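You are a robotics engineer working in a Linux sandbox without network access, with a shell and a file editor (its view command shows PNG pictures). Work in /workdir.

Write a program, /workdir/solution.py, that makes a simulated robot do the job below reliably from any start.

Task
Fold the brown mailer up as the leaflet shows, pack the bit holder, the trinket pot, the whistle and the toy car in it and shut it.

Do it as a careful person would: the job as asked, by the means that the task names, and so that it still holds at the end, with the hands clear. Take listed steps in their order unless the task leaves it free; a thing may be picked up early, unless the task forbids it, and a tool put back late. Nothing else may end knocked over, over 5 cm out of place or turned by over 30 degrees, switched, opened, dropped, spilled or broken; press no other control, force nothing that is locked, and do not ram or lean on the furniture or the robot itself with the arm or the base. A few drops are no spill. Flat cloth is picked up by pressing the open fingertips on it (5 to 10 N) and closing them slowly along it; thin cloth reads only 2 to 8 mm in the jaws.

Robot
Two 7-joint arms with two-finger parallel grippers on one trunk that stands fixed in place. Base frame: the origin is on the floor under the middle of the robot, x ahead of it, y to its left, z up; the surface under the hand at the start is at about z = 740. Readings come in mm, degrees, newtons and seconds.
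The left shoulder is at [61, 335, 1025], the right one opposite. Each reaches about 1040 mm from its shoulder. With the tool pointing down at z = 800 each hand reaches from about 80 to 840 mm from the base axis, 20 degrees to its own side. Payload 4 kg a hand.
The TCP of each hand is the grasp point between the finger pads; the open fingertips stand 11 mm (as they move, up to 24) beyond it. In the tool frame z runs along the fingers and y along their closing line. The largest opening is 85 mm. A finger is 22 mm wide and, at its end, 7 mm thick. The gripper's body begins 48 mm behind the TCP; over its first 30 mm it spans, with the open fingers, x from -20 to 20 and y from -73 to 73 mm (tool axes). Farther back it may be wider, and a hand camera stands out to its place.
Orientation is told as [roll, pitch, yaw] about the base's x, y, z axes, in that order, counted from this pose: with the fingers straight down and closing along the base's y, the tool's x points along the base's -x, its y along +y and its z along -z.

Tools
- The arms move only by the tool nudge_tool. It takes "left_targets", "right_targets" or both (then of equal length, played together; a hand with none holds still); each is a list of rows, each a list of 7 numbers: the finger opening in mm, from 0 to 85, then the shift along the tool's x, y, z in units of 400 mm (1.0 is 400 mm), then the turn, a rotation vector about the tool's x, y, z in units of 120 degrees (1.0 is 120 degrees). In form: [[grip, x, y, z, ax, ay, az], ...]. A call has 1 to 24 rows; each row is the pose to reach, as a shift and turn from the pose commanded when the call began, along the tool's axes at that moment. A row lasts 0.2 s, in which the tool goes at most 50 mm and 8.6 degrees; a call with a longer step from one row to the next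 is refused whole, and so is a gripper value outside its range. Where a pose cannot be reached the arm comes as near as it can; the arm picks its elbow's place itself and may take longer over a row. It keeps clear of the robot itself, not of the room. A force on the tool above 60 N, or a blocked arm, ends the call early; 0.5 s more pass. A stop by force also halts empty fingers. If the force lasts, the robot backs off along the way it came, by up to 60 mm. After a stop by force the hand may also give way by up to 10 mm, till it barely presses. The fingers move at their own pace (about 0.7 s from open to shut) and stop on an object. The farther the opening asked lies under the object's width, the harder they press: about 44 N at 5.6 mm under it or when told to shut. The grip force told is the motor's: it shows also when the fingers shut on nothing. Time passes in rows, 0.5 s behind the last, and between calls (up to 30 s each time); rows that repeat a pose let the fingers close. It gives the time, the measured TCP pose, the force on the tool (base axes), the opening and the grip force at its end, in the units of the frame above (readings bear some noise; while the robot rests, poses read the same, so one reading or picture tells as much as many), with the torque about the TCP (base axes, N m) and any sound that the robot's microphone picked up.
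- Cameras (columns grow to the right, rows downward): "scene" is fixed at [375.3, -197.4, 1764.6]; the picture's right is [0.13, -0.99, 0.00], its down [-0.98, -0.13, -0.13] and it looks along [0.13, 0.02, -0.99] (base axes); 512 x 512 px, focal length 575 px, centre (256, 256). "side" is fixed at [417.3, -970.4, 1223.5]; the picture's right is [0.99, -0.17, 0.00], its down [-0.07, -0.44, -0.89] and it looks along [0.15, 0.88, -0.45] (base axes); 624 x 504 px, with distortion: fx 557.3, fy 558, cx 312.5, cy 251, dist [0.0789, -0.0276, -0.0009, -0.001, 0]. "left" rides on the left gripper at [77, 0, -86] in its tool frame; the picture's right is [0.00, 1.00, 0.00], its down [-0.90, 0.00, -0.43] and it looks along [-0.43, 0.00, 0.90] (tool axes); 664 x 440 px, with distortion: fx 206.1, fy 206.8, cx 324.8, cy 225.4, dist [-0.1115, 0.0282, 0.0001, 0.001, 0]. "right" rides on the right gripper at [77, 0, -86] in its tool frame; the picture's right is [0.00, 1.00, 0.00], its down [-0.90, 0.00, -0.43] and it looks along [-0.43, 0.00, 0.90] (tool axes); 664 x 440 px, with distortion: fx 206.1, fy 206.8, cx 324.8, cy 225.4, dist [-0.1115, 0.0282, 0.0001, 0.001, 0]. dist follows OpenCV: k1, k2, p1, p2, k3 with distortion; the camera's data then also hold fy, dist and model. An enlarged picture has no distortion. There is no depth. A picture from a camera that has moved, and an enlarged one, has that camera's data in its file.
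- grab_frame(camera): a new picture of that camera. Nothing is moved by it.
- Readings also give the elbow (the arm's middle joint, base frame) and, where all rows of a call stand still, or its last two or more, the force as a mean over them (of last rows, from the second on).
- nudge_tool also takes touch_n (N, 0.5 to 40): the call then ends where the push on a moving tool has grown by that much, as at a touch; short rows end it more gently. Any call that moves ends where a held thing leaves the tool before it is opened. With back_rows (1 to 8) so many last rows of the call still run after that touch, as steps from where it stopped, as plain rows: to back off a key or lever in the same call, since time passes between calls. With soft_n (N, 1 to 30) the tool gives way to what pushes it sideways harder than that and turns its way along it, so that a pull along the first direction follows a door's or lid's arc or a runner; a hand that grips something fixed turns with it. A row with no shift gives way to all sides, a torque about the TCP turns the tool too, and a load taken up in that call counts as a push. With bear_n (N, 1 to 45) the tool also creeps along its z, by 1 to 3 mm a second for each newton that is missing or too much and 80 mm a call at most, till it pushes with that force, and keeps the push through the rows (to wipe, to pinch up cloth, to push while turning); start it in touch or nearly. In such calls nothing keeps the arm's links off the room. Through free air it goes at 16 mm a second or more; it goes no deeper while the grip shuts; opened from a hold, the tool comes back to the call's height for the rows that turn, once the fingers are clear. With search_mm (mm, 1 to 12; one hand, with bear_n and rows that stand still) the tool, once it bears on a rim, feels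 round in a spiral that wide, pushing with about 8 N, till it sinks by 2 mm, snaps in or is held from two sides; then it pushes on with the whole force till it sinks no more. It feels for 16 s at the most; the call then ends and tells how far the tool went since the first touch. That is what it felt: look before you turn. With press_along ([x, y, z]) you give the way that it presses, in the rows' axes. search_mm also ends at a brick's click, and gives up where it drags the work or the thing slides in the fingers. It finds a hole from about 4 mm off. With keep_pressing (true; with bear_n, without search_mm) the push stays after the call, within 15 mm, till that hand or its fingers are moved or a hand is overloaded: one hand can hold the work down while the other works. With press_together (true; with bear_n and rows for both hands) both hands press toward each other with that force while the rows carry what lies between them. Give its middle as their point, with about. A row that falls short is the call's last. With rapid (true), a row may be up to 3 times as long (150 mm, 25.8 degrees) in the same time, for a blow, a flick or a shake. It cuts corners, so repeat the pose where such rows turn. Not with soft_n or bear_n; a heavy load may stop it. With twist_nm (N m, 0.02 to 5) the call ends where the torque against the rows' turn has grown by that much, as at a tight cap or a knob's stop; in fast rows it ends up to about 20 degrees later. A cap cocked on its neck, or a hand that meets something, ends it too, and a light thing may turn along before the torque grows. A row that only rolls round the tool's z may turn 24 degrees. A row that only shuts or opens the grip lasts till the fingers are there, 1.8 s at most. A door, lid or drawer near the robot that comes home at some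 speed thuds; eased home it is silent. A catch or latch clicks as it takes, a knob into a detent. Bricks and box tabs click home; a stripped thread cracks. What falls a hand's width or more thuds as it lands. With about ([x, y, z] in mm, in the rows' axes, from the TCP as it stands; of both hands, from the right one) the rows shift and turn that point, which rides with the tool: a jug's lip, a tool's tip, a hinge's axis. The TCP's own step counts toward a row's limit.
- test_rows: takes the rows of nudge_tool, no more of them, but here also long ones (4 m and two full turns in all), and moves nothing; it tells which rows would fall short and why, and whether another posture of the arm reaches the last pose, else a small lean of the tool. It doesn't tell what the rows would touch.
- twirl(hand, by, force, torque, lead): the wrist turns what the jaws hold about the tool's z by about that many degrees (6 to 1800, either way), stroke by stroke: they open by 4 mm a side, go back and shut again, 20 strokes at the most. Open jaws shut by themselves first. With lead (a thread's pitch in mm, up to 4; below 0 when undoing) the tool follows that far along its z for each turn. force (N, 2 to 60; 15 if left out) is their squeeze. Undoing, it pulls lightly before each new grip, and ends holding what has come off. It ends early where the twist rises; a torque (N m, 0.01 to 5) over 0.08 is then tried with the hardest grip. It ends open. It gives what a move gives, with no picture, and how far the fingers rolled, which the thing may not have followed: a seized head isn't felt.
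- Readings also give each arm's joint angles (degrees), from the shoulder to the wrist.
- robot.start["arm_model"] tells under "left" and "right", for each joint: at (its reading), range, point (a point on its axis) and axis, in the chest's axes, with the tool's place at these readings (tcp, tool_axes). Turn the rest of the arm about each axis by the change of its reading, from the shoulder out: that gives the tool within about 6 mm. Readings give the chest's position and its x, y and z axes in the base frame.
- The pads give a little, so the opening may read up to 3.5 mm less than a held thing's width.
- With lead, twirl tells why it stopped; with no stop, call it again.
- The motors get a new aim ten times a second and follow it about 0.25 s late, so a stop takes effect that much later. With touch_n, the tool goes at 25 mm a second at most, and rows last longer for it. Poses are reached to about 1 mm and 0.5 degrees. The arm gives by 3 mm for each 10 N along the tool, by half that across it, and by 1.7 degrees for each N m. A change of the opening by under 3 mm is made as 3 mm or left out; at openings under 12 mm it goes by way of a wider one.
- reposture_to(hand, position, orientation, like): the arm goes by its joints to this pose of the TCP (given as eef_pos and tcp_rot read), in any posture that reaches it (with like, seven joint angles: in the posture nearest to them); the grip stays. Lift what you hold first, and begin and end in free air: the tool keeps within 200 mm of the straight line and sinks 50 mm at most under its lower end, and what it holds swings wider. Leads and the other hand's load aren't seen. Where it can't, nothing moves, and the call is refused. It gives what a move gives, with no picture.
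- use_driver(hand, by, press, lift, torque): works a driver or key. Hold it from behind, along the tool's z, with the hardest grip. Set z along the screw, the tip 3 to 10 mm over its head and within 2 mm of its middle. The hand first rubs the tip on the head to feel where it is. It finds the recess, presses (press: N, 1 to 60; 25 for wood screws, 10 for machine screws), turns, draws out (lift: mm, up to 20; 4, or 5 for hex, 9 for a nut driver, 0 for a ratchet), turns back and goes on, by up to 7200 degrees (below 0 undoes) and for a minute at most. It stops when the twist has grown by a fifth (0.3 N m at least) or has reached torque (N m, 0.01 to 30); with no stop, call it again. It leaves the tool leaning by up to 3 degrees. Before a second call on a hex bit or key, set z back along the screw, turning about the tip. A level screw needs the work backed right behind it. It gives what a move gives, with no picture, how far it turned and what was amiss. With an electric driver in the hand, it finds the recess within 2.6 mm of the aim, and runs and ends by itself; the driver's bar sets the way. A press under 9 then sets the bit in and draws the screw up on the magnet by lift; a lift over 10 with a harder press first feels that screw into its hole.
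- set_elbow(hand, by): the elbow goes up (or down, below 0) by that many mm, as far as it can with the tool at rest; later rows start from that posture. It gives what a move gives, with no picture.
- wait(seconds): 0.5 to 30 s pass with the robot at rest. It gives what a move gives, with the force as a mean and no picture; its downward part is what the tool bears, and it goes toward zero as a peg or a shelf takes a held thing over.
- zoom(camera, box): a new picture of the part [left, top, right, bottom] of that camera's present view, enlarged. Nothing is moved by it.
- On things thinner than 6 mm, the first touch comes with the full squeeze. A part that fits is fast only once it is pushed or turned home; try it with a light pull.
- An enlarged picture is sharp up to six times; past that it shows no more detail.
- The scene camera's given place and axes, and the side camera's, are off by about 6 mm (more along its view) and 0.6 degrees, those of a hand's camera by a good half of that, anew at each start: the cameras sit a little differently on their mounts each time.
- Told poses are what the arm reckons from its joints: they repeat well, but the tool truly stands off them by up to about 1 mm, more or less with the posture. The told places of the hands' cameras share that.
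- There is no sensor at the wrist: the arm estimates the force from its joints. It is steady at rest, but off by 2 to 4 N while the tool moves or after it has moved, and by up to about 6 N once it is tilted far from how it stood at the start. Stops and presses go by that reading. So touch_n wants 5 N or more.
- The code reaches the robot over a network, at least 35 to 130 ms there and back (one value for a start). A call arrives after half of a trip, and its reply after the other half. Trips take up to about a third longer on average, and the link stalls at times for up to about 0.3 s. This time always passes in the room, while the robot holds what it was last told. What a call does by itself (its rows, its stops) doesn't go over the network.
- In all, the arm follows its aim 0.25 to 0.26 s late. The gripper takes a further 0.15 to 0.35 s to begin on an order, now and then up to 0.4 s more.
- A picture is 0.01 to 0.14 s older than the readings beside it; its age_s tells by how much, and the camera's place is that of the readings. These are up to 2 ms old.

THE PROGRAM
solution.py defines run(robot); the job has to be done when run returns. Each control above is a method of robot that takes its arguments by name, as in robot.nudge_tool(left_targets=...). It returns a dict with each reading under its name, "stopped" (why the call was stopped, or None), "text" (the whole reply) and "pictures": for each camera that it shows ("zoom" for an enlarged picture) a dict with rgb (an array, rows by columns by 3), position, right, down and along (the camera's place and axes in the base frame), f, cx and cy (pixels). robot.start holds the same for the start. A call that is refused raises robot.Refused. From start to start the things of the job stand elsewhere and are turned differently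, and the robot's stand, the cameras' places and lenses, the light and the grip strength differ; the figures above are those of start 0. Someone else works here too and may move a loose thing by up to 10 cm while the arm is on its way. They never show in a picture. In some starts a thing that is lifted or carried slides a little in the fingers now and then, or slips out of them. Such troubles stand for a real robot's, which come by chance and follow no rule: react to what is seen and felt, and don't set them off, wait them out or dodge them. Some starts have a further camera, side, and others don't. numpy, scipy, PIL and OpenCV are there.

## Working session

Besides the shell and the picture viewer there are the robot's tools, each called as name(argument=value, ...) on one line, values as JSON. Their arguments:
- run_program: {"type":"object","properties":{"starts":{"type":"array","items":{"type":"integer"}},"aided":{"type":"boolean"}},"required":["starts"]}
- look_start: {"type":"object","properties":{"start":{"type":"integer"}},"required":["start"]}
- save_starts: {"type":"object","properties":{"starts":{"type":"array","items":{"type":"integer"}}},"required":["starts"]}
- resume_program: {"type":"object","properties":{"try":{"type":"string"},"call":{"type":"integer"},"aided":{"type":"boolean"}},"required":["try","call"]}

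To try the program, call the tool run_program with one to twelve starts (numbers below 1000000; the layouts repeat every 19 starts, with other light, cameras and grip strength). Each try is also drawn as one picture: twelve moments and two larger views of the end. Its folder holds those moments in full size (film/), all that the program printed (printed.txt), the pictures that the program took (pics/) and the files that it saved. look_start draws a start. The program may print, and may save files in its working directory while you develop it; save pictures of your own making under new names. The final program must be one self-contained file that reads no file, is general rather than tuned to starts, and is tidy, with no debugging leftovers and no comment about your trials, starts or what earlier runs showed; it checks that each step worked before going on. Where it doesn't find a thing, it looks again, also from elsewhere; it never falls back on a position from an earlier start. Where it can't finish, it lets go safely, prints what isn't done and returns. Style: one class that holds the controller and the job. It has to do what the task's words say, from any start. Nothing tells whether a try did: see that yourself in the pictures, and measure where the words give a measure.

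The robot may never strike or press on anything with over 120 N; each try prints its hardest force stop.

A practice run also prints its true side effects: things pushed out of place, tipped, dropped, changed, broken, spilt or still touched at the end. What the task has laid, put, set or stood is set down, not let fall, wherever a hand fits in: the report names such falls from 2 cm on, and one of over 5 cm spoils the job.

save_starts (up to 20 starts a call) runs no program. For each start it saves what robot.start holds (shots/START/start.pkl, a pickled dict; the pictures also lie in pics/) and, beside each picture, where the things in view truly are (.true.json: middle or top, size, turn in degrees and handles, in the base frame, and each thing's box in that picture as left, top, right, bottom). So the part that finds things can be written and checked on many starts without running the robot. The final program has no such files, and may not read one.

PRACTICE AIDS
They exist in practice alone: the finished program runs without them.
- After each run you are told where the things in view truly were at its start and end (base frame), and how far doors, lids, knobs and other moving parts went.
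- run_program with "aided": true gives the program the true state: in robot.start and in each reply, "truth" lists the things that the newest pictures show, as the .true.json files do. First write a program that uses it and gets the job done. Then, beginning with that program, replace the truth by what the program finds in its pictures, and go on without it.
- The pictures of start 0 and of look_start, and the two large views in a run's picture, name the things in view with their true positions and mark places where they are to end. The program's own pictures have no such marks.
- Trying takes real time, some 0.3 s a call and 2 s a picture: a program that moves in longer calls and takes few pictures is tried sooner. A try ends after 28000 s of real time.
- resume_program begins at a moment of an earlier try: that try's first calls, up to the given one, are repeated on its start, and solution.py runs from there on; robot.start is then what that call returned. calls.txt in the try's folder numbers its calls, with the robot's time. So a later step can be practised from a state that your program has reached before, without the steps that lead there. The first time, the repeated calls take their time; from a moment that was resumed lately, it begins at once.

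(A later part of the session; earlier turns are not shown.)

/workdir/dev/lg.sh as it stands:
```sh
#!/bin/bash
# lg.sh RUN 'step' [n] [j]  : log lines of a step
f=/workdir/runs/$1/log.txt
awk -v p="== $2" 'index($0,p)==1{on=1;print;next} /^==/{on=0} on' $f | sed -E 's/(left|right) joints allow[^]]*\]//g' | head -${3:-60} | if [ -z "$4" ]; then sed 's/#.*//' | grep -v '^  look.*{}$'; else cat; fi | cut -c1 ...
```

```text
truly, parts that move: brown mailer right outer wall turns from 90 (shut) to 0 (open) degrees: 0 at the start, 0 to 96.3 on the way, 89.6 at the end; brown mailer front wall turns from 90 (shut) to 0 (open) degrees: 0 at the start, 0 to 131.9 on the way, 89.3 at the end; brown mailer back wall turns from 90 (shut) to 0 (open) degrees: -0 at the start, -0 to 139 on the way, 91.1 at the end; brown mailer right front ear turns from 90 (shut) to 0 (open) degrees: -0 at the start, -0 to 130.3 on the way, 89.5 at the end; brown mailer right wall top turns from 90 (shut) to 0 (open) degrees: 0 at the start, 0 to 98 on the way, 83.7 at the end; brown mailer right back ear turns from 90 (shut) to 0 (open) degrees: 0 at the start, -8.9 to 129.4 on the way, 89.5 at the end; brown mailer right inner wall turns from 90 (shut) to 0 (open) degrees: 0 at the start, 0 to 101.8 on the way, 95.5 at the end; brown mailer left outer wall turns from 90 (shut) to 0 (open) degrees: 0 at the start, 0 to 95.7 on the way, 89.6 at the end
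The mailer is folded, packed and shut.
elbow 52 at 251 calls 496

start 91: the program ran to its end; ended at 842 s after 499 calls; force stops 0; side effects: none; picture: runs/085_start91/film.png
truly, at the start (base frame, mm): brown mailer middle [423.0, -276.0, 741.0], turned -71.0 degrees; bit holder middle [432.0, 106.0, 753.0], turned -86.0 degrees; brown mailer inside top [426.0, -275.0, 743.0], turned -71.0 degrees; trinket pot middle [531.0, 94.0, 753.0], turned -79.0 degrees; whistle middle [479.0, 129.0, 752.0], turned -94.0 degrees; toy car middle [590.0, 120.0, 754.0], turned -83.0 degrees; brown mailer back wall middle [508.0, -246.0, 741.0], turned to -0.0 degrees (shut 90.0, open 0.0); brown mailer right back ear middle [547.0, -362.0, 741.0], turned to 0.0 degrees (shut 90.0, open 0.0); order tray middle [506.0, 113.0, 746.0], turned -89.0 degrees; brown mailer right lid wing middle [629.0, -318.0, 741.0], turned to 0.0 degrees (shut 90.0, open 0.0); brown mailer lid middle [592.0, -216.0, 741.0], turned to -0.0 degrees (shut 90.0, open 0.0); brown mailer right outer wall middle [465.0, -396.0, 741.0], turned to 0.0 degrees (shut 90.0, open 0.0); brown mailer right wall top middle [476.0, -427.0, 741.0], turned to 0.0 degrees (shut 90.0, open 0.0); brown mailer tuck flap middle [672.0, -188.0, 741.0], turned to -0.0 degrees (shut 90.0, open 0.0); brown mailer right inner wall middle [486.0, -457.0, 741.0], turned to 0.0 degrees (shut 90.0, open 0.0); brown mailer left lid wing middle [557.0, -114.0, 741.0], turned to 0.0 degrees (shut 90.0, open 0.0)
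truly, at the end (base frame, mm): brown mailer middle [508.0, -140.0, 741.0], turned -90.0 degrees; bit holder middle [507.0, -91.0, 752.0], turned -91.0 degrees; brown mailer inside top [512.0, -140.0, 743.0], turned -90.0 degrees; trinket pot middle [539.0, -140.0, 752.0], turned 149.0 degrees; whistle middle [483.0, -138.0, 751.0], turned -177.0 degrees; toy car middle [507.0, -190.0, 753.0], turned -91.0 degrees; brown mailer right wall top middle [507.0, -235.0, 800.0], turned to 85.2 degrees (shut 90.0, open 0.0); brown mailer left wall top middle [509.0, -45.0, 800.0], turned to 83.6 degrees (shut 90.0, open 0.0); order tray middle [506.0, 113.0, 746.0], turned -89.0 degrees; brown mailer right outer wall middle [507.0, -238.0, 771.0], turned to 89.5 degrees (shut 90.0, open 0.0); brown mailer left outer wall middle [509.0, -41.0, 771.0], turned to 89.6 degrees (shut 90.0, open 0.0); brown mailer right lid wing middle [507.0, -227.0, 776.0], turned to 90.5 degrees (shut 90.0, open 0.0); brown mailer left lid wing middle [509.0, -53.0, 776.0], turned to 89.3 degrees (shut 90.0, open 0.0); brown mailer right front ear middle [473.0, -235.0, 770.0], turned to 89.5 degrees (shut 90.0, open 0.0); brown mailer right inner wall middle [507.0, -231.0, 772.0], turned to 94.1 degrees (shut 90.0, open 0.0); brown mailer left inner wall middle [509.0, -48.0, 772.0], turned to 95.6 degrees (shut 90.0, open 0.0)
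truly, parts that move: brown mailer back wall turns from 90 (shut) to 0 (open) degrees: -0 at the start, -0 to 140 on the way, 91.3 at the end; brown mailer right back ear turns from 90 (shut) to 0 (open) degrees: 0 at the start, -11.1 to 129.9 on the way, 89.5 at the end; brown mailer right lid wing turns from 90 (shut) to 0 (open) degrees: 0 at the start, -10.7 to 155.6 on the way, 90.5 at the end; brown mailer lid turns from 90 (shut) to 0 (open) degrees: -0 at the start, -68.2 to 90.9 on the way, 90.9 at the end; brown mailer right outer wall turns from 90 (shut) to 0 (open) degrees: 0 at the start, 0 to 96.4 on the way, 89.5 at the end; brown mailer right wall top turns from 90 (shut) to 0 (open) degrees: 0 at the start, 0 to 98 on the way, 85.2 at the end; brown mailer tuck flap turns from 90 (shut) to 0 (open) degrees: -0 at the start, -0 to 111.7 on the way, 88.7 at the end; brown mailer right inner wall turns from 90 (shut) to 0 (open) degrees: 0 at the start, 0 to 109 on the way, 94.1 at the end
The mailer is folded, packed and shut.
elbow 70 at 455 calls 499

start 92: the program ran to its end; ended at 850 s after 544 calls; force stops 0; side effects: none; picture: runs/085_start92/film.png
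truly, at the start (base frame, mm): brown mailer middle [479.0, -220.0, 741.0], turned -66.0 degrees; bit holder middle [480.0, 158.0, 753.0], turned -86.0 degrees; brown mailer inside top [483.0, -219.0, 743.0], turned -66.0 degrees; trinket pot middle [579.0, 145.0, 753.0], turned -79.0 degrees; whistle middle [528.0, 180.0, 752.0], turned -94.0 degrees; toy car middle [639.0, 171.0, 754.0], turned -83.0 degrees; order tray middle [554.0, 164.0, 746.0], turned -89.0 degrees; brown mailer left outer wall middle [426.0, -104.0, 741.0], turned to 0.0 degrees (shut 90.0, open 0.0); brown mailer left front ear middle [347.0, -146.0, 741.0], turned to -0.0 degrees (shut 90.0, open 0.0); brown mailer front wall middle [397.0, -258.0, 741.0], turned to 0.0 degrees (shut 90.0, open 0.0); brown mailer left wall top middle [413.0, -75.0, 741.0], turned to 0.0 degrees (shut 90.0, open 0.0); brown mailer left inner wall middle [400.0, -46.0, 741.0], turned to 0.0 degrees (shut 90.0, open 0.0); brown mailer left back ear middle [510.0, -72.0, 741.0], turned to 0.0 degrees (shut 90.0, open 0.0); brown mailer back wall middle [562.0, -183.0, 741.0], turned to -0.0 degrees (shut 90.0, open 0.0); brown mailer right outer wall middle [532.0, -336.0, 741.0], turned to 0.0 degrees (shut 90.0, open 0.0); brown mailer right front ear middle [448.0, -369.0, 741.0], turned to -0.0 degrees (shut 90.0, open 0.0)
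truly, at the end (base frame, mm): brown mailer middle [518.0, -110.0, 741.0], turned -94.0 degrees; bit holder middle [521.0, -60.0, 752.0], turned -94.0 degrees; brown mailer inside top [522.0, -110.0, 743.0], turned -94.0 degrees; trinket pot middle [549.0, -113.0, 752.0], turned 145.0 degrees; whistle middle [493.0, -106.0, 751.0], turned 179.0 degrees; toy car middle [514.0, -161.0, 753.0], turned -93.0 degrees; brown mailer left wall top middle [524.0, -15.0, 800.0], turned to 82.9 degrees (shut 90.0, open 0.0); brown mailer right wall top middle [511.0, -205.0, 800.0], turned to 83.2 degrees (shut 90.0, open 0.0); brown mailer left outer wall middle [525.0, -12.0, 771.0], turned to 89.6 degrees (shut 90.0, open 0.0); brown mailer right outer wall middle [511.0, -208.0, 771.0], turned to 89.6 degrees (shut 90.0, open 0.0); brown mailer left lid wing middle [524.0, -23.0, 776.0], turned to 89.1 degrees (shut 90.0, open 0.0); brown mailer right lid wing middle [511.0, -197.0, 776.0], turned to 90.2 degrees (shut 90.0, open 0.0); brown mailer left inner wall middle [524.0, -19.0, 772.0], turned to 96.4 degrees (shut 90.0, open 0.0); brown mailer right inner wall middle [511.0, -201.0, 772.0], turned to 96.0 degrees (shut 90.0, open 0.0); brown mailer right front ear middle [476.0, -203.0, 770.0], turned to 89.5 degrees (shut 90.0, open 0.0); brown mailer left front ear middle [490.0, -13.0, 770.0], turned to 89.5 degrees (shut 90.0, open 0.0)
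truly, parts that move: brown mailer left outer wall turns from 90 (shut) to 0 (open) degrees: 0 at the start, 0 to 96 on the way, 89.6 at the end; brown mailer left front ear turns from 90 (shut) to 0 (open) degrees: -0 at the start, -0 to 129.6 on the way, 89.5 at the end; brown mailer front wall turns from 90 (shut) to 0 (open) degrees: 0 at the start, 0 to 131.8 on the way, 89.3 at the end; brown mailer left wall top turns from 90 (shut) to 0 (open) degrees: 0 at the start, 0 to 98.1 on the way, 82.9 at the end; brown mailer left inner wall turns from 90 (shut) to 0 (open) degrees: 0 at the start, 0 to 109.9 on the way, 96.4 at the end; brown mailer left back ear turns from 90 (shut) to 0 (open) degrees: 0 at the start, -13.5 to 130.1 on the way, 89.6 at the end; brown mailer back wall turns from 90 (shut) to 0 (open) degrees: -0 at the start, -0 to 141.2 on the way, 91.1 at the end; brown mailer right outer wall turns from 90 (shut) to 0 (open) degrees: 0 at the start, 0 to 96.6 on the way, 89.6 at the end
A move was cut short: the fingers do not get down round the trinket pot
  (call 418 )
A move was cut short: the fingers do not get down round the trinket pot
  (call 430 )
A move was cut short: the fingers do not get down round the whistle
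  (call 442 )
A move was cut short: the fingers do not get down round the whistle
  (call 454 )
FAILED packing the four things calls 390 478
The mailer is folded, packed and shut.
elbow 74 at 256 calls 544

start 94: the program ran to its end; ended at 1135 s after 691 calls; force stops 2, the hardest at 66 N; side effects: none; picture: runs/085_start94/film.png
truly, at the start (base frame, mm): brown mailer middle [466.0, -143.0, 741.0], turned -84.0 degrees; bit holder middle [477.0, 171.0, 753.0], turned -88.0 degrees; brown mailer inside top [470.0, -143.0, 743.0], turned -84.0 degrees; trinket pot middle [576.0, 155.0, 753.0], turned -81.0 degrees; whistle middle [526.0, 192.0, 752.0], turned -96.0 degrees; toy car middle [636.0, 179.0, 754.0], turned -85.0 degrees; order tray middle [551.0, 175.0, 746.0], turned -91.0 degrees; brown mailer front wall middle [376.0, -153.0, 741.0], turned to 0.0 degrees (shut 90.0, open 0.0); brown mailer left outer wall middle [452.0, -17.0, 741.0], turned to 0.0 degrees (shut 90.0, open 0.0); brown mailer back wall middle [556.0, -134.0, 741.0], turned to -0.0 degrees (shut 90.0, open 0.0); brown mailer left front ear middle [364.0, -32.0, 741.0], turned to -0.0 degrees (shut 90.0, open 0.0); brown mailer left wall top middle [448.0, 15.0, 741.0], turned to 0.0 degrees (shut 90.0, open 0.0); brown mailer left back ear middle [541.0, -12.0, 741.0], turned to 0.0 degrees (shut 90.0, open 0.0); brown mailer left inner wall middle [445.0, 47.0, 741.0], turned to 0.0 degrees (shut 90.0, open 0.0); brown mailer right outer wall middle [479.0, -270.0, 741.0], turned to 0.0 degrees (shut 90.0, open 0.0); brown mailer right front ear middle [390.0, -275.0, 741.0], turned to -0.0 degrees (shut 90.0, open 0.0)
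truly, at the end (base frame, mm): brown mailer middle [403.0, -65.0, 741.0], turned -152.0 degrees; bit holder middle [445.0, -42.0, 752.0], turned -151.0 degrees; brown mailer inside top [405.0, -68.0, 743.0], turned -152.0 degrees; trinket pot middle [419.0, -99.0, 752.0], turned 81.0 degrees; whistle middle [392.0, -46.0, 751.0], turned 123.0 degrees; toy car middle [357.0, -93.0, 753.0], turned -152.0 degrees; brown mailer right lid wing middle [342.0, -136.0, 859.0], turned to 89.6 degrees (shut 90.0, open 0.0); brown mailer left lid wing middle [502.0, -52.0, 859.0], turned to 72.4 degrees (shut 90.0, open 0.0); brown mailer left wall top middle [487.0, -20.0, 799.0], turned to 93.8 degrees (shut 90.0, open 0.0); brown mailer right inner wall middle [282.0, -130.0, 775.0], turned to 45.4 degrees (shut 90.0, open 0.0); brown mailer right back ear middle [329.0, -144.0, 769.0], turned to 73.1 degrees (shut 90.0, open 0.0); brown mailer left front ear middle [471.0, 10.0, 769.0], turned to 89.5 degrees (shut 90.0, open 0.0); brown mailer left outer wall middle [490.0, -19.0, 771.0], turned to 89.5 degrees (shut 90.0, open 0.0); brown mailer right wall top middle [265.0, -139.0, 750.0], turned to 80.6 degrees (shut 90.0, open 0.0); brown mailer tuck flap middle [415.0, -87.0, 926.0], turned to 66.9 degrees (shut 90.0, open 0.0); brown mailer left inner wall middle [484.0, -22.0, 771.0], turned to 85.5 degrees (shut 90.0, open 0.0)
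truly, parts that move: brown mailer front wall turns from 90 (shut) to 0 (open) degrees: 0 at the start, 0 to 132.4 on the way, 90.6 at the end; brown mailer left outer wall turns from 90 (shut) to 0 (open) degrees: 0 at the start, 0 to 97 on the way, 89.5 at the end; brown mailer back wall turns from 90 (shut) to 0 (open) degrees: -0 at the start, -0 to 137 on the way, 90.9 at the end; brown mailer left front ear turns from 90 (shut) to 0 (open) degrees: -0 at the start, -0 to 131.4 on the way, 89.5 at the end; brown mailer left wall top turns from 90 (shut) to 0 (open) degrees: 0 at the start, 0 to 95.9 on the way, 93.8 at the end; brown mailer left back ear turns from 90 (shut) to 0 (open) degrees: 0 at the start, -4.8 to 128.8 on the way, 89.5 at the end; brown mailer left inner wall turns from 90 (shut) to 0 (open) degrees: 0 at the start, 0 to 113.1 on the way, 85.5 at the end; brown mailer right outer wall turns from 90 (shut) to 0 (open) degrees: 0 at the start, -6.2 to 97.4 on the way, 6 at the end
A move was cut short: the inner wall is caught in the jaws
  (call 260 )
FAILED locking the left inner wall calls 240 270
FAILED locking the right inner wall calls 330 374
A move was cut short: stopped in row 9 (right hand): the force on the tool passed its limit at 66 N (the readings are from after the stop); the commanded pose is now the measured one
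  (call 595 )
FAILED shutting the lid calls 576 605
A move was cut short: the mailer is not seen clearly
  (call 620 )
FAILED shutting the lid calls 605 629
A move was cut short: stopped in row 7 (right hand): the force on the tool passed its limit at 65 N (the readings are from after the stop); the commanded pose is now the measured one
  (call 652 )
Trouble in shutting the lid: a pose is out of reach
  (call 653 )
A move was cut short: a pose is out of reach
  (call 680 )
FAILED shutting the lid calls 662 691
Not done: shutting the lid
elbow 44 at 254 calls 691

start 95: the program ran to its end; ended at 840 s after 536 calls; force stops 0; side effects: none; picture: runs/085_start95/film.png
truly, at the start (base frame, mm): brown mailer middle [473.0, -188.0, 741.0], turned 143.0 degrees; bit holder middle [431.0, 65.0, 753.0], turned -87.0 degrees; brown mailer inside top [471.0, -192.0, 743.0], turned 143.0 degrees; trinket pot middle [530.0, 50.0, 753.0], turned -80.0 degrees; whistle middle [479.0, 87.0, 752.0], turned -95.0 degrees; toy car middle [590.0, 75.0, 754.0], turned -84.0 degrees; order tray middle [505.0, 70.0, 746.0], turned -90.0 degrees; brown mailer left outer wall middle [575.0, -265.0, 741.0], turned to 0.0 degrees (shut 90.0, open 0.0); brown mailer back wall middle [418.0, -261.0, 741.0], turned to -0.0 degrees (shut 90.0, open 0.0); brown mailer front wall middle [528.0, -116.0, 741.0], turned to 0.0 degrees (shut 90.0, open 0.0); brown mailer left back ear middle [517.0, -333.0, 741.0], turned to 0.0 degrees (shut 90.0, open 0.0); brown mailer left wall top middle [601.0, -285.0, 741.0], turned to 0.0 degrees (shut 90.0, open 0.0); brown mailer left front ear middle [624.0, -191.0, 741.0], turned to -0.0 degrees (shut 90.0, open 0.0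); brown mailer right front ear middle [429.0, -43.0, 741.0], turned to -0.0 degrees (shut 90.0, open 0.0); brown mailer left inner wall middle [626.0, -304.0, 741.0], turned to 0.0 degrees (shut 90.0, open 0.0); brown mailer right outer wall middle [371.0, -111.0, 741.0], turned to 0.0 degrees (shut 90.0, open 0.0)
truly, at the end (base frame, mm): brown mailer middle [485.0, -173.0, 741.0], turned -93.0 degrees; bit holder middle [485.0, -125.0, 752.0], turned -92.0 degrees; brown mailer inside top [489.0, -174.0, 743.0], turned -93.0 degrees; trinket pot middle [516.0, -174.0, 752.0], turned 146.0 degrees; whistle middle [458.0, -173.0, 751.0], turned 179.0 degrees; toy car middle [482.0, -224.0, 753.0], turned -92.0 degrees; brown mailer right wall top middle [480.0, -269.0, 800.0], turned to 84.1 degrees (shut 90.0, open 0.0); brown mailer left wall top middle [489.0, -78.0, 800.0], turned to 83.3 degrees (shut 90.0, open 0.0); order tray middle [505.0, 70.0, 746.0], turned -90.0 degrees; brown mailer right outer wall middle [480.0, -272.0, 771.0], turned to 89.5 degrees (shut 90.0, open 0.0); brown mailer left outer wall middle [489.0, -75.0, 771.0], turned to 89.6 degrees (shut 90.0, open 0.0); brown mailer right lid wing middle [481.0, -260.0, 776.0], turned to 90.7 degrees (shut 90.0, open 0.0); brown mailer right front ear middle [446.0, -267.0, 770.0], turned to 89.5 degrees (shut 90.0, open 0.0); brown mailer right inner wall middle [481.0, -265.0, 772.0], turned to 95.2 degrees (shut 90.0, open 0.0); brown mailer left lid wing middle [489.0, -86.0, 776.0], turned to 89.0 degrees (shut 90.0, open 0.0); brown mailer left front ear middle [455.0, -77.0, 770.0], turned to 89.5 degrees (shut 90.0, open 0.0)
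truly, parts that move: brown mailer left outer wall turns from 90 (shut) to 0 (open) degrees: 0 at the start, 0 to 95.8 on the way, 89.6 at the end; brown mailer back wall turns from 90 (shut) to 0 (open) degrees: -0 at the start, -0 to 138.3 on the way, 91.3 at the end; brown mailer front wall turns from 90 (shut) to 0 (open) degrees: 0 at the start, 0 to 132.2 on the way, 89.1 at the end; brown mailer left back ear turns from 90 (shut) to 0 (open) degrees: 0 at the start, -7.5 to 127.8 on the way, 89.6 at the end; brown mailer left wall top turns from 90 (shut) to 0 (open) degrees: 0 at the start, -0.1 to 97.8 on the way, 83.3 at the end; brown mailer left front ear turns from 90 (shut) to 0 (open) degrees: -0 at the start, -0 to 129.6 on the way, 89.5 at the end; brown mailer right front ear turns from 90 (shut) to 0 (open) degrees: -0 at the start, -0 to 131.1 on the way, 89.5 at the end; brown mailer left inner wall turns from 90 (shut) to 0 (open) degrees: 0 at the start, 0 to 108.9 on the way, 95.9 at the end
The mailer is folded, packed and shut.
elbow 121 at 292 calls 536

start 97: the program ran to its end; ended at 895 s after 545 calls; force stops 1, the hardest at 65 N; side effects: none; picture: runs/085_start97/film.png
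truly, at the start (base frame, mm): brown mailer middle [446.0, -197.0, 741.0], turned -78.0 degrees; bit holder middle [436.0, 137.0, 753.0], turned -90.0 degrees; brown mailer inside top [450.0, -196.0, 743.0], turned -78.0 degrees; trinket pot middle [533.0, 116.0, 753.0], turned -83.0 degrees; whistle middle [485.0, 155.0, 752.0], turned -98.0 degrees; toy car middle [595.0, 137.0, 754.0], turned -87.0 degrees; order tray middle [510.0, 137.0, 746.0], turned -93.0 degrees; brown mailer front wall middle [358.0, -216.0, 741.0], turned to 0.0 degrees (shut 90.0, open 0.0); brown mailer left outer wall middle [420.0, -72.0, 741.0], turned to 0.0 degrees (shut 90.0, open 0.0); brown mailer back wall middle [535.0, -178.0, 741.0], turned to -0.0 degrees (shut 90.0, open 0.0); brown mailer left front ear middle [333.0, -96.0, 741.0], turned to -0.0 degrees (shut 90.0, open 0.0); brown mailer left inner wall middle [406.0, -10.0, 741.0], turned to 0.0 degrees (shut 90.0, open 0.0); brown mailer left wall top middle [413.0, -41.0, 741.0], turned to 0.0 degrees (shut 90.0, open 0.0); brown mailer left back ear middle [508.0, -59.0, 741.0], turned to 0.0 degrees (shut 90.0, open 0.0); brown mailer right outer wall middle [473.0, -322.0, 741.0], turned to 0.0 degrees (shut 90.0, open 0.0); brown mailer right front ear middle [385.0, -335.0, 741.0], turned to -0.0 degrees (shut 90.0, open 0.0)
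truly, at the end (base frame, mm): brown mailer middle [474.0, -119.0, 741.0], turned -115.0 degrees; bit holder middle [494.0, -74.0, 752.0], turned -116.0 degrees; brown mailer inside top [477.0, -120.0, 743.0], turned -115.0 degrees; trinket pot middle [503.0, -133.0, 752.0], turned 123.0 degrees; whistle middle [450.0, -105.0, 751.0], turned 155.0 degrees; toy car middle [449.0, -163.0, 753.0], turned -120.0 degrees; brown mailer left lid wing middle [556.0, -55.0, 862.0], turned to 74.0 degrees (shut 90.0, open 0.0); brown mailer right lid wing middle [478.0, -217.0, 862.0], turned to 89.3 degrees (shut 90.0, open 0.0); brown mailer right wall top middle [433.0, -205.0, 800.0], turned to 85.5 degrees (shut 90.0, open 0.0); brown mailer left wall top middle [515.0, -33.0, 799.0], turned to 93.9 degrees (shut 90.0, open 0.0); brown mailer right outer wall middle [431.0, -208.0, 771.0], turned to 89.5 degrees (shut 90.0, open 0.0); brown mailer left outer wall middle [516.0, -30.0, 771.0], turned to 89.5 degrees (shut 90.0, open 0.0); brown mailer right inner wall middle [434.0, -201.0, 772.0], turned to 93.7 degrees (shut 90.0, open 0.0); brown mailer right front ear middle [402.0, -190.0, 769.0], turned to 89.5 degrees (shut 90.0, open 0.0); brown mailer left front ear middle [484.0, -18.0, 769.0], turned to 89.5 degrees (shut 90.0, open 0.0); brown mailer left inner wall middle [513.0, -36.0, 771.0], turned to 85.4 degrees (shut 90.0, open 0.0)
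truly, parts that move: brown mailer front wall turns from 90 (shut) to 0 (open) degrees: 0 at the start, 0 to 132.7 on the way, 89.5 at the end; brown mailer left outer wall turns from 90 (shut) to 0 (open) degrees: 0 at the start, 0 to 95.5 on the way, 89.5 at the end; brown mailer back wall turns from 90 (shut) to 0 (open) degrees: -0 at the start, -0 to 139.6 on the way, 89.3 at the end; brown mailer left front ear turns from 90 (shut) to 0 (open) degrees: -0 at the start, -0 to 131.1 on the way, 89.5 at the end; brown mailer left inner wall turns from 90 (shut) to 0 (open) degrees: 0 at the start, 0 to 109 on the way, 85.4 at the end; brown mailer left wall top turns from 90 (shut) to 0 (open) degrees: 0 at the start, 0 to 96.4 on the way, 93.9 at the end; brown mailer left back ear turns from 90 (shut) to 0 (open) degrees: 0 at the start, -10.1 to 129.2 on the way, 89.5 at the end; brown mailer right outer wall turns from 90 (shut) to 0 (open) degrees: 0 at the start, 0 to 96.2 on the way, 89.5 at the end
A move was cut short: stopped in row 9 (right hand): the force on the tool passed its limit at 65 N (the readings are from after the stop); the commanded pose is now the measured one
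  (call 509 )
FAILED shutting the lid calls 490 519
The mailer is folded, packed and shut.
elbow 55 at 266 calls 545

start 106: the program ran to its end; ended at 803 s after 494 calls; force stops 0; side effects: none; picture: runs/085_start106/film.png
truly, at the start (base frame, mm): brown mailer middle [428.0, -128.0, 741.0], turned -88.0 degrees; bit holder middle [482.0, 169.0, 753.0], turned -90.0 degrees; brown mailer inside top [432.0, -128.0, 743.0], turned -88.0 degrees; trinket pot middle [580.0, 148.0, 753.0], turned -83.0 degrees; whistle middle [531.0, 188.0, 752.0], turned -98.0 degrees; toy car middle [641.0, 170.0, 754.0], turned -87.0 degrees; order tray middle [556.0, 170.0, 746.0], turned -93.0 degrees; brown mailer back wall middle [518.0, -124.0, 741.0], turned to -0.0 degrees (shut 90.0, open 0.0); brown mailer left inner wall middle [419.0, 64.0, 741.0], turned to 0.0 degrees (shut 90.0, open 0.0); brown mailer front wall middle [338.0, -132.0, 741.0], turned to 0.0 degrees (shut 90.0, open 0.0); brown mailer left outer wall middle [422.0, -1.0, 741.0], turned to 0.0 degrees (shut 90.0, open 0.0); brown mailer left back ear middle [512.0, -2.0, 741.0], turned to 0.0 degrees (shut 90.0, open 0.0); brown mailer left wall top middle [421.0, 32.0, 741.0], turned to 0.0 degrees (shut 90.0, open 0.0); brown mailer right outer wall middle [433.0, -255.0, 741.0], turned to 0.0 degrees (shut 90.0, open 0.0); brown mailer left front ear middle [333.0, -10.0, 741.0], turned to 0.0 degrees (shut 90.0, open 0.0); brown mailer right back ear middle [522.0, -246.0, 741.0], turned to 0.0 degrees (shut 90.0, open 0.0)
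truly, at the end (base frame, mm): brown mailer middle [521.0, -111.0, 741.0], turned -89.0 degrees; bit holder middle [520.0, -61.0, 752.0], turned -89.0 degrees; brown mailer inside top [525.0, -111.0, 743.0], turned -89.0 degrees; trinket pot middle [553.0, -112.0, 752.0], turned 151.0 degrees; whistle middle [496.0, -106.0, 751.0], turned -161.0 degrees; toy car middle [521.0, -161.0, 753.0], turned -90.0 degrees; brown mailer left wall top middle [520.0, -16.0, 800.0], turned to 82.7 degrees (shut 90.0, open 0.0); brown mailer right wall top middle [522.0, -206.0, 800.0], turned to 83.5 degrees (shut 90.0, open 0.0); brown mailer left outer wall middle [520.0, -12.0, 771.0], turned to 89.6 degrees (shut 90.0, open 0.0); brown mailer right outer wall middle [522.0, -209.0, 771.0], turned to 89.6 degrees (shut 90.0, open 0.0); brown mailer left lid wing middle [520.0, -23.0, 776.0], turned to 89.1 degrees (shut 90.0, open 0.0); brown mailer left inner wall middle [520.0, -19.0, 772.0], turned to 96.6 degrees (shut 90.0, open 0.0); brown mailer left front ear middle [485.0, -16.0, 770.0], turned to 89.5 degrees (shut 90.0, open 0.0); brown mailer right lid wing middle [522.0, -197.0, 776.0], turned to 91.1 degrees (shut 90.0, open 0.0); brown mailer right front ear middle [488.0, -206.0, 770.0], turned to 89.5 degrees (shut 90.0, open 0.0); brown mailer right inner wall middle [522.0, -202.0, 772.0], turned to 95.8 degrees (shut 90.0, open 0.0)
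truly, parts that move: brown mailer back wall turns from 90 (shut) to 0 (open) degrees: -0 at the start, -0 to 139.4 on the way, 91.2 at the end; brown mailer left inner wall turns from 90 (shut) to 0 (open) degrees: 0 at the start, 0 to 108.8 on the way, 96.6 at the end; brown mailer front wall turns from 90 (shut) to 0 (open) degrees: 0 at the start, 0 to 133.5 on the way, 89.1 at the end; brown mailer left outer wall turns from 90 (shut) to 0 (open) degrees: 0 at the start, 0 to 94.8 on the way, 89.6 at the end; brown mailer left back ear turns from 90 (shut) to 0 (open) degrees: 0 at the start, -9.7 to 129.2 on the way, 89.6 at the end; brown mailer left wall top turns from 90 (shut) to 0 (open) degrees: 0 at the start, 0 to 96.3 on the way, 82.7 at the end; brown mailer right outer wall turns from 90 (shut) to 0 (open) degrees: 0 at the start, 0 to 96.1 on the way, 89.6 at the end; brown mailer left front ear turns from 90 (shut) to 0 (open) degrees: 0 at the start, -0.1 to 131.1 on the way, 89.5 at the end
The mailer is folded, packed and shut.
elbow 72 at 251 calls 494

start 109: the program ran to its end; ended at 940 s after 591 calls; force stops 0; side effects: none; picture: runs/085_start109/film.png
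truly, at the start (base frame, mm): brown mailer middle [455.0, -142.0, 741.0], turned -161.0 degrees; bit holder middle [440.0, 197.0, 753.0], turned -102.0 degrees; brown mailer inside top [456.0, -146.0, 743.0], turned -161.0 degrees; trinket pot middle [531.0, 157.0, 753.0], turned -95.0 degrees; whistle middle [492.0, 205.0, 752.0], turned -110.0 degrees; toy car middle [596.0, 165.0, 754.0], turned -99.0 degrees; order tray middle [513.0, 182.0, 746.0], turned -105.0 degrees; brown mailer back wall middle [484.0, -228.0, 741.0], turned to -0.0 degrees (shut 90.0, open 0.0); brown mailer lid middle [513.0, -312.0, 741.0], turned to 0.0 degrees (shut 90.0, open 0.0); brown mailer left back ear middle [600.0, -187.0, 741.0], turned to 0.0 degrees (shut 90.0, open 0.0); brown mailer left lid wing middle [616.0, -278.0, 741.0], turned to 0.0 degrees (shut 90.0, open 0.0); brown mailer left outer wall middle [576.0, -101.0, 741.0], turned to 0.0 degrees (shut 90.0, open 0.0); brown mailer right back ear middle [368.0, -266.0, 741.0], turned to 0.0 degrees (shut 90.0, open 0.0); brown mailer right lid wing middle [411.0, -348.0, 741.0], turned to 0.0 degrees (shut 90.0, open 0.0); brown mailer left wall top middle [606.0, -90.0, 741.0], turned to 0.0 degrees (shut 90.0, open 0.0); brown mailer right outer wall middle [335.0, -183.0, 741.0], turned to -0.0 degrees (shut 90.0, open 0.0)
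truly, at the end (base frame, mm): brown mailer middle [516.0, -110.0, 741.0], turned -96.0 degrees; bit holder middle [519.0, -61.0, 752.0], turned -96.0 degrees; brown mailer inside top [520.0, -111.0, 743.0], turned -96.0 degrees; trinket pot middle [547.0, -113.0, 752.0], turned 143.0 degrees; whistle middle [490.0, -105.0, 751.0], turned 180.0 degrees; toy car middle [509.0, -161.0, 753.0], turned -97.0 degrees; brown mailer right wall top middle [506.0, -205.0, 800.0], turned to 80.2 degrees (shut 90.0, open 0.0); brown mailer left wall top middle [525.0, -16.0, 799.0], turned to 90.6 degrees (shut 90.0, open 0.0); brown mailer left outer wall middle [526.0, -12.0, 771.0], turned to 89.5 degrees (shut 90.0, open 0.0); brown mailer right outer wall middle [506.0, -208.0, 771.0], turned to 89.6 degrees (shut 90.0, open 0.0); brown mailer left lid wing middle [524.0, -23.0, 776.0], turned to 88.9 degrees (shut 90.0, open 0.0); brown mailer right front ear middle [472.0, -202.0, 770.0], turned to 89.5 degrees (shut 90.0, open 0.0); brown mailer right inner wall middle [507.0, -201.0, 772.0], turned to 99.0 degrees (shut 90.0, open 0.0); brown mailer left front ear middle [491.0, -12.0, 770.0], turned to 89.5 degrees (shut 90.0, open 0.0); brown mailer right lid wing middle [507.0, -195.0, 776.0], turned to 94.4 degrees (shut 90.0, open 0.0); brown mailer left inner wall middle [525.0, -19.0, 771.0], turned to 88.7 degrees (shut 90.0, open 0.0)
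truly, parts that move: brown mailer back wall turns from 90 (shut) to 0 (open) degrees: -0 at the start, -0 to 139.4 on the way, 91.1 at the end; brown mailer lid turns from 90 (shut) to 0 (open) degrees: 0 at the start, -68.5 to 91.1 on the way, 91.1 at the end; brown mailer left back ear turns from 90 (shut) to 0 (open) degrees: 0 at the start, -9.8 to 127.2 on the way, 89.5 at the end; brown mailer left lid wing turns from 90 (shut) to 0 (open) degrees: 0 at the start, -0.7 to 152.4 on the way, 88.9 at the end; brown mailer left outer wall turns from 90 (shut) to 0 (open) degrees: 0 at the start, 0 to 96.4 on the way, 89.5 at the end; brown mailer right back ear turns from 90 (shut) to 0 (open) degrees: 0 at the start, -9.8 to 128 on the way, 89.5 at the end; brown mailer right lid wing turns from 90 (shut) to 0 (open) degrees: 0 at the start, -11.4 to 159.6 on the way, 94.4 at the end; brown mailer left wall top turns from 90 (shut) to 0 (open) degrees: 0 at the start, -0.1 to 98.1 on the way, 90.6 at the end
FAILED locking the right inner wall calls 315 354
FAILED folding the right wing calls 423 442
The mailer is folded, packed and shut.
elbow 79 at 288 calls 591
```

```bash
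cd /workdir; cat dev/locks.py; python3 dev/locks.py 085
```

```text
import sys,re,glob
for f in sorted(sum((glob.glob(f'/workdir/runs/{p}*/log.txt') for p in sys.argv[1:]),[])):
    st={}; o=None; k=0
    for l in list(open(f))+['== end']:
        l=l.split('#')[0]
        if l.startswith(('==','FAILED')):
            if o: print(f.split('/')[3],o)
            o=None
        if not l.startswith('['): continue
        for a,v in re.findall(r' (\w+)=(-?\d+)',l): st[a]=int(v)
        m=re.search(r'(crease_ridge|roll_in) ([LR])\(([^|]*)\|([^|]*)\|(\d+)',l)
        if not m: continue
        h=m.group(2); z=float(m.group(3).split(',')[2]); x=abs(float(m.group(3).split(',')[0])); g=lambda *n:'/'.join(str(st.get(h+a if a.isupper() else a)) for a in n)
        if m.group(1)=='crease_ridge':
            if x>200: o=f'{h} walls {g("front","back")}'; k=0
            elif x<100 and h+'(' in l and l.count('(')>=2 and 'box' not in l: o+=f' crease {g("T","I")} ears {g("FE","BE")}'
        elif o:
            if z<14 and k==0: o+=f' draw {g("T","I")} w {g("front","back")}'; k=1
            if z<14 and int(m.group(5))<11 and k==1: o+=f' pinch {g("T","I")}'; k=2
            if 'click' in l: o+=f' CLICK z{z} F{m.group(4).split(",")[2]}'
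085_start106 L walls 86/85 crease 82/34 ears 90/90 draw 96/61 w 86/85 pinch 80/100 CLICK z4.9 F15
085_start106 R walls 88/88 crease 82/97 ears 90/90 draw 98/58 w 88/88 pinch 71/109 CLICK z3.9 F19
085_start109 L walls 89/88 crease 83/32 ears 90/90 draw 98/60 w 89/88 pinch 80/100 CLICK z8.1 F19
085_start109 R walls 90/90 crease 82/97 ears 90/90 draw 14/138 w 90/90 pinch 58/122
085_start58 L walls 86/86 crease 10/32 ears 90/90
085_start62 L walls 85/84 crease 82/33 ears 90/90 draw 97/59 w 85/84 pinch 71/109 CLICK z4.6 F19
085_start62 R walls 88/87 draw 98/58 w 88/87 pinch 71/109 CLICK z4.3 F26
085_start64 L walls 85/85 crease 82/33 ears 90/90 draw 98/60 w 85/85 pinch 70/110 CLICK z9.8 F24
085_start64 R walls 88/88 crease 82/97 ears 90/90 draw 98/58 w 88/88 pinch 79/101 CLICK z4.7 F20
085_start91 L walls 87/86 crease 82/32 ears 90/90 draw 98/59 w 87/86 pinch 80/100 CLICK z10.9 F26
085_start91 R walls 87/87 crease 83/96 ears 90/90 draw 98/59 w 87/87 pinch 71/109 CLICK z12.6 F17
085_start92 L walls 86/87 crease 83/30 ears 90/90 draw 98/58 w 86/87 pinch 70/110 CLICK z11.4 F28
085_start92 R walls 88/89 crease 83/97 ears 90/90 draw 98/58 w 88/89 pinch 82/98 CLICK z8.0 F25
085_start94 L walls 86/85 crease 7/31 ears 90/91
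085_start94 L walls 90/83 crease 82/64 ears 90/90 draw 62/95 w 90/83 pinch 67/113 CLICK z11.9 F41
085_start94 R walls 90/88 crease 87/92 ears 90/90 draw 141/34 w 90/88 pinch 98/82
085_start95 L walls 87/87 crease 81/32 ears 90/90 draw 98/58 w 87/87 pinch 71/109 CLICK z5.2 F16
085_start95 R walls 88/88 crease 83/96 ears 90/90 draw 98/59 w 88/88 pinch 70/110 CLICK z5.1 F21
085_start97 L walls 90/84 crease 81/33 ears 90/90 draw 96/59 w 90/84 pinch 71/109 CLICK z4.4 F18
085_start97 R walls 90/88 crease 83/97 ears 90/90 draw 13/139 w 90/88 pinch 57/122 CLICK z11.9 F42
```

```bash
cd /workdir; dev/lg.sh 085_start58 'locking the left' 75
```

```text
== locking the left inner wall call 240
[241] 396 hold_walls_upright R(105.0,-1.0,135.7|-0,-0,-0|85) RBE=75 
  look 37 q [0.66] [509.1, -180.8, -91.4] err [0.8, 0.1, 0.6] {} 1.0s
[244] 398 hold_walls_upright R(103.1,-0.5,68.6|1,-1,0|85)  
[245] 400 hold_walls_upright R(104.2,-0.4,61.3|1,-1,3|85) back=70 RBE=74 RFE=73 
[246] 401 hold_walls_upright R(103.3,0.5,59.4|1,0,4|71) back=76 front=76 RO=45 
[247] 403 hold_walls_upright R(103.5,1.0,56.8|0,-1,4|58) back=82 front=79 RO=36 RI=29 
[248] 405 hold_walls_upright R(103.5,1.9,55.3|0,0,8|55) back=83 front=82 RO=32 
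  look 38 q [0.57] [508.8, -180.6, -91.3] err [0.6, -0.1, 0.7] {front=83/82, back=84/83, lid=-18/-17} 2.0s
[251] 408 hold_walls_upright R(103.6,2.5,53.0|2,-0,11|56) back=86 front=86 RO=23 
  look 39 q [0.55] [509.0, -180.6, -91.3] err [0.6, 0.1, 0.7] {front=87/86, back=88/86, lid=-19/-17} 1.6s
[254] 411 crease_ridge L(-214.9,-3.2,50.0|-0,-1,0|0) LO=44 RO=20 box=(509,-179,-92,0) 
[255] 416 crease_ridge L(-93.5,-0.9,64.3|-8,-2,20|0) LBE=90 LFE=90 LO=90 LT=10 RBE=86 RFE=84 RO=34 box=(511,-195,-92,0) 
[256] 419 crease_ridge L(-93.5,-0.8,64.3|-8,-2,21|0) R(103.3,0.9,50.7|0,0,6|56)  
[257] 421 crease_ridge L(-170.2,-4.4,79.8|2,-0,-1|0) back=90 LO=51 LT=4 RFE=85 box=(510,-195,-92,0) 
[258] 425 roll_in L(-178.8,-4.2,45.5|0,-1,-1|48)  
[259] 430 roll_in L(-79.5,-2.7,58.1|-2,1,2|51) LO=90 LT=15 LI=57 box=(510,-196,-92,0) 
[260] 434 roll_in L(-83.9,-0.5,25.3|-2,0,16|39) LBE=89 LFE=89 LO=80 LT=6 LI=116 
[261] 466 roll_in L(-85.6,-0.6,25.3|6,3,13|38) LO=78 LT=5 
[262] 467 roll_in L(-85.8,-0.6,25.4|8,3,13|38)  
LETGO RuntimeError: the inner wall is caught in the jaws
[263] 470 let_go R(102.7,0.7,56.8|-0,-0,0|76) LT=6 box=(509,-194,-92,0) 
[264] 471 let_go R(104.3,-1.0,123.0|1,-1,-1|76)  
[265] 478 let_go L(-86.5,-2.0,34.1|-1,-0,3|62) LBE=86 LFE=87 LT=9 LI=104 RBE=75 RFE=74 box=(509,-195,-92,0) 
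[266] 480 let_go L(-94.4,-17.5,86.0|1,0,-1|59) LBE=80 LFE=81 LO=60 LT=6 LI=81 box=(505,-198,-91,0) 
[267] 481 retire L(-94.8,-17.3,145.2|1,1,-0|58) LFE=77 LT=4 LI=70 RT=5 box=(506,-199,-91,0) 
[268] 484 retire L(-199.8,-14.2,165.4|1,-0,-0|0) back=77 front=77 
[269] 486 reposture L(-199.0,-14.3,165.1|-0,-0,-1|0)  
[270] 487 retire R(199.1,-14.5,165.3|-1,1,1|0) LO=52 
  look 40 q [0.71] [505.6, -200.5, -90.9] err [1.5, -0.4, 0.1] {LO=49/52, LT=29/4, LI=50/70, front=79, back=78, lid=-18} 3.5s
FAILED locking the left inner wall
[273] 492 retire L(-200.8,-15.0,165.1|0,-1,0|0)  
[274] 493 hold_walls_upright R(104.6,0.2,135.2|1,-0,-0|85)  
  look 41 q [0.67] [505.3, -200.4, -90.8] err [1.4, -0.6, 0.2] {} 0.6s
[277] 495 hold_walls_upright R(102.9,0.2,68.9|1,0,0|85)  
[278] 496 hold_walls_upright R(103.0,0.4,61.4|1,-0,0|85)  
[279] 497 hold_walls_upright R(102.9,0.7,59.5|1,0,3|72) back=80 front=80 
[280] 499 hold_walls_upright R(103.5,1.2,57.2|1,0,4|58) back=84 front=78 RBE=74 RFE=73 RO=28 box=(505,-199,-91,0) 
[281] 501 hold_walls_upright R(103.5,1.8,55.8|2,-1,10|56) back=86 front=80 RO=23 
  look 42 q [0.6] [504.9, -200.4, -91.0] err [1.4, -0.1, 0.0] {front=82/80, back=87/86, lid=-19/-17} 2.2s
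[284] 504 hold_walls_upright R(103.5,2.5,53.6|0,0,10|56) back=87 front=85 RO=19 
  look 43 q [0.57] [505.1, -200.5, -91.1] err [1.5, 0.2, -0.1] {front=86/85, back=88/87, lid=-18/-17} 1.7s
[287] 509 roll_in L(-178.8,-4.3,46.4|1,-1,-1|48) LFE=82 LO=45 RO=17 
[288] 515 roll_in L(-80.1,-3.8,54.7|1,1,1|48) LBE=89 LFE=89 LO=86 LT=9 LI=102 RO=14 
[289] 518 roll_in L(-84.9,-3.9,11.8|2,0,1|32) LBE=90 LFE=90 LO=90 LT=12 LI=139 RO=12 
[290] 524 roll_in L(-94.3,-3.5,12.1|1,-0,-2|14) LT=50 LI=124 RFE=72 box=(506,-199,-91,0) 
[291] 526 roll_in L(-96.2,-3.3,11.8|-1,-0,-2|9) LT=58 LI=122 RO=11 box=(506,-199,-92,0) 
[292] 529 roll_in L(-95.7,-3.3,10.1|-7,-7,21|10) LT=60 LI=120 
[293] 530 roll_in L(-95.8,-3.3,10.1|-3,-1,4|10) LI=119 
[294] 532 roll_in L(-94.4,-3.7,8.2|2,0,-1|16) LT=53 LI=121 
[295] 535 roll_in L(-95.2,42.4,25.6|-2,-0,-2|16) LT=48 LI=124 RFE=66 RO=10 box=(515,-195,-96,2) 
[296] 537 roll_in L(-95.7,42.7,16.5|-7,-3,13|15) LT=53 LI=123 box=(515,-197,-96,0) 
[297] 539 roll_in L(-95.3,42.7,15.6|-8,-3,14|11) LT=58 LI=121 box=(515,-198,-96,0) 
[298] 542 roll_in L(-95.1,43.0,15.2|-15,-13,42|11) LT=60 LI=119 
[299] 544 roll_in L(-95.2,41.7,16.1|-0,1,2|22) LT=53 RFE=67 box=(515,-198,-95,0) 
[300] 546 roll_in L(-94.5,42.3,19.7|2,0,-3|22) LT=50 LI=121 box=(515,-198,-95,1) 
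[301] 548 roll_in L(-95.7,42.4,17.8|1,1,0|40) LO=89 LT=48 LI=113 box=(515,-198,-95,0) 
[302] 550 roll_in L(-96.7,-3.6,29.4|0,2,-2|85) LBE=87 LFE=85 LO=52 LT=33 LI=79 RFE=69 box=(508,-196,-92,2) 
[303] 552 roll_in L(-117.5,-4.1,109.4|1,2,-1|85)  
[304] 553 retire L(-117.4,-4.5,144.8|2,2,-1|85)  
[305] 556 retire L(-200.4,-14.8,165.2|2,-1,-2|0) back=90 front=88 
  look 44 q [0.58] [507.5, -197.5, -92.0] err [1.5, -0.4, -0.0] {LO=54, LT=40/33, LI=65, front=88/88, back=91/90, lid=-20/-17} 2.9s
[308] 560 retire R(106.9,0.2,141.5|1,0,0|55) RFE=68 RO=22 box=(507,-197,-93,0) 
[309] 562 retire R(199.5,-16.0,164.7|-0,0,-0|0) LFE=77 LO=51 
  look 45 q [0.73] [506.9, -198.2, -92.5] err [1.2, -0.0, 0.5] {LO=51/51, LT=43/33, LI=68/79, front=79, back=79, lid=-18} 3.0s
FAILED locking the left inner wall
[312] 567 hold_walls_upright R(104.8,0.4,135.4|1,0,0|85) back=77 
  look 46 q [0.7] [506.9, -198.3, -92.5] err [1.3, -0.0, 0.5] {} 0.6s
[315] 569 hold_walls_upright R(102.8,-0.7,68.8|1,0,0|85) front=78 
[316] 570 hold_walls_upright R(103.0,-0.1,60.6|1,0,-0|85)  
[317] 572 hold_walls_upright R(103.0,0.2,59.1|1,-1,2|72) back=80 front=81 
[318] 577 hold_walls_upright R(103.1,0.2,56.2|0,1,2|58) back=86 front=82 
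[319] 579 hold_walls_upright R(103.1,1.5,54.8|1,-1,7|55) back=88 front=84 RO=16 
  look 47 q [0.59] [507.0, -198.2, -92.5] err [1.2, 0.0, 0.5] {front=85/84, back=89/88, lid=-18/-17} 2.1s
[322] 582 hold_walls_upright R(103.4,0.6,54.5|1,-0,5|55) front=86 
```

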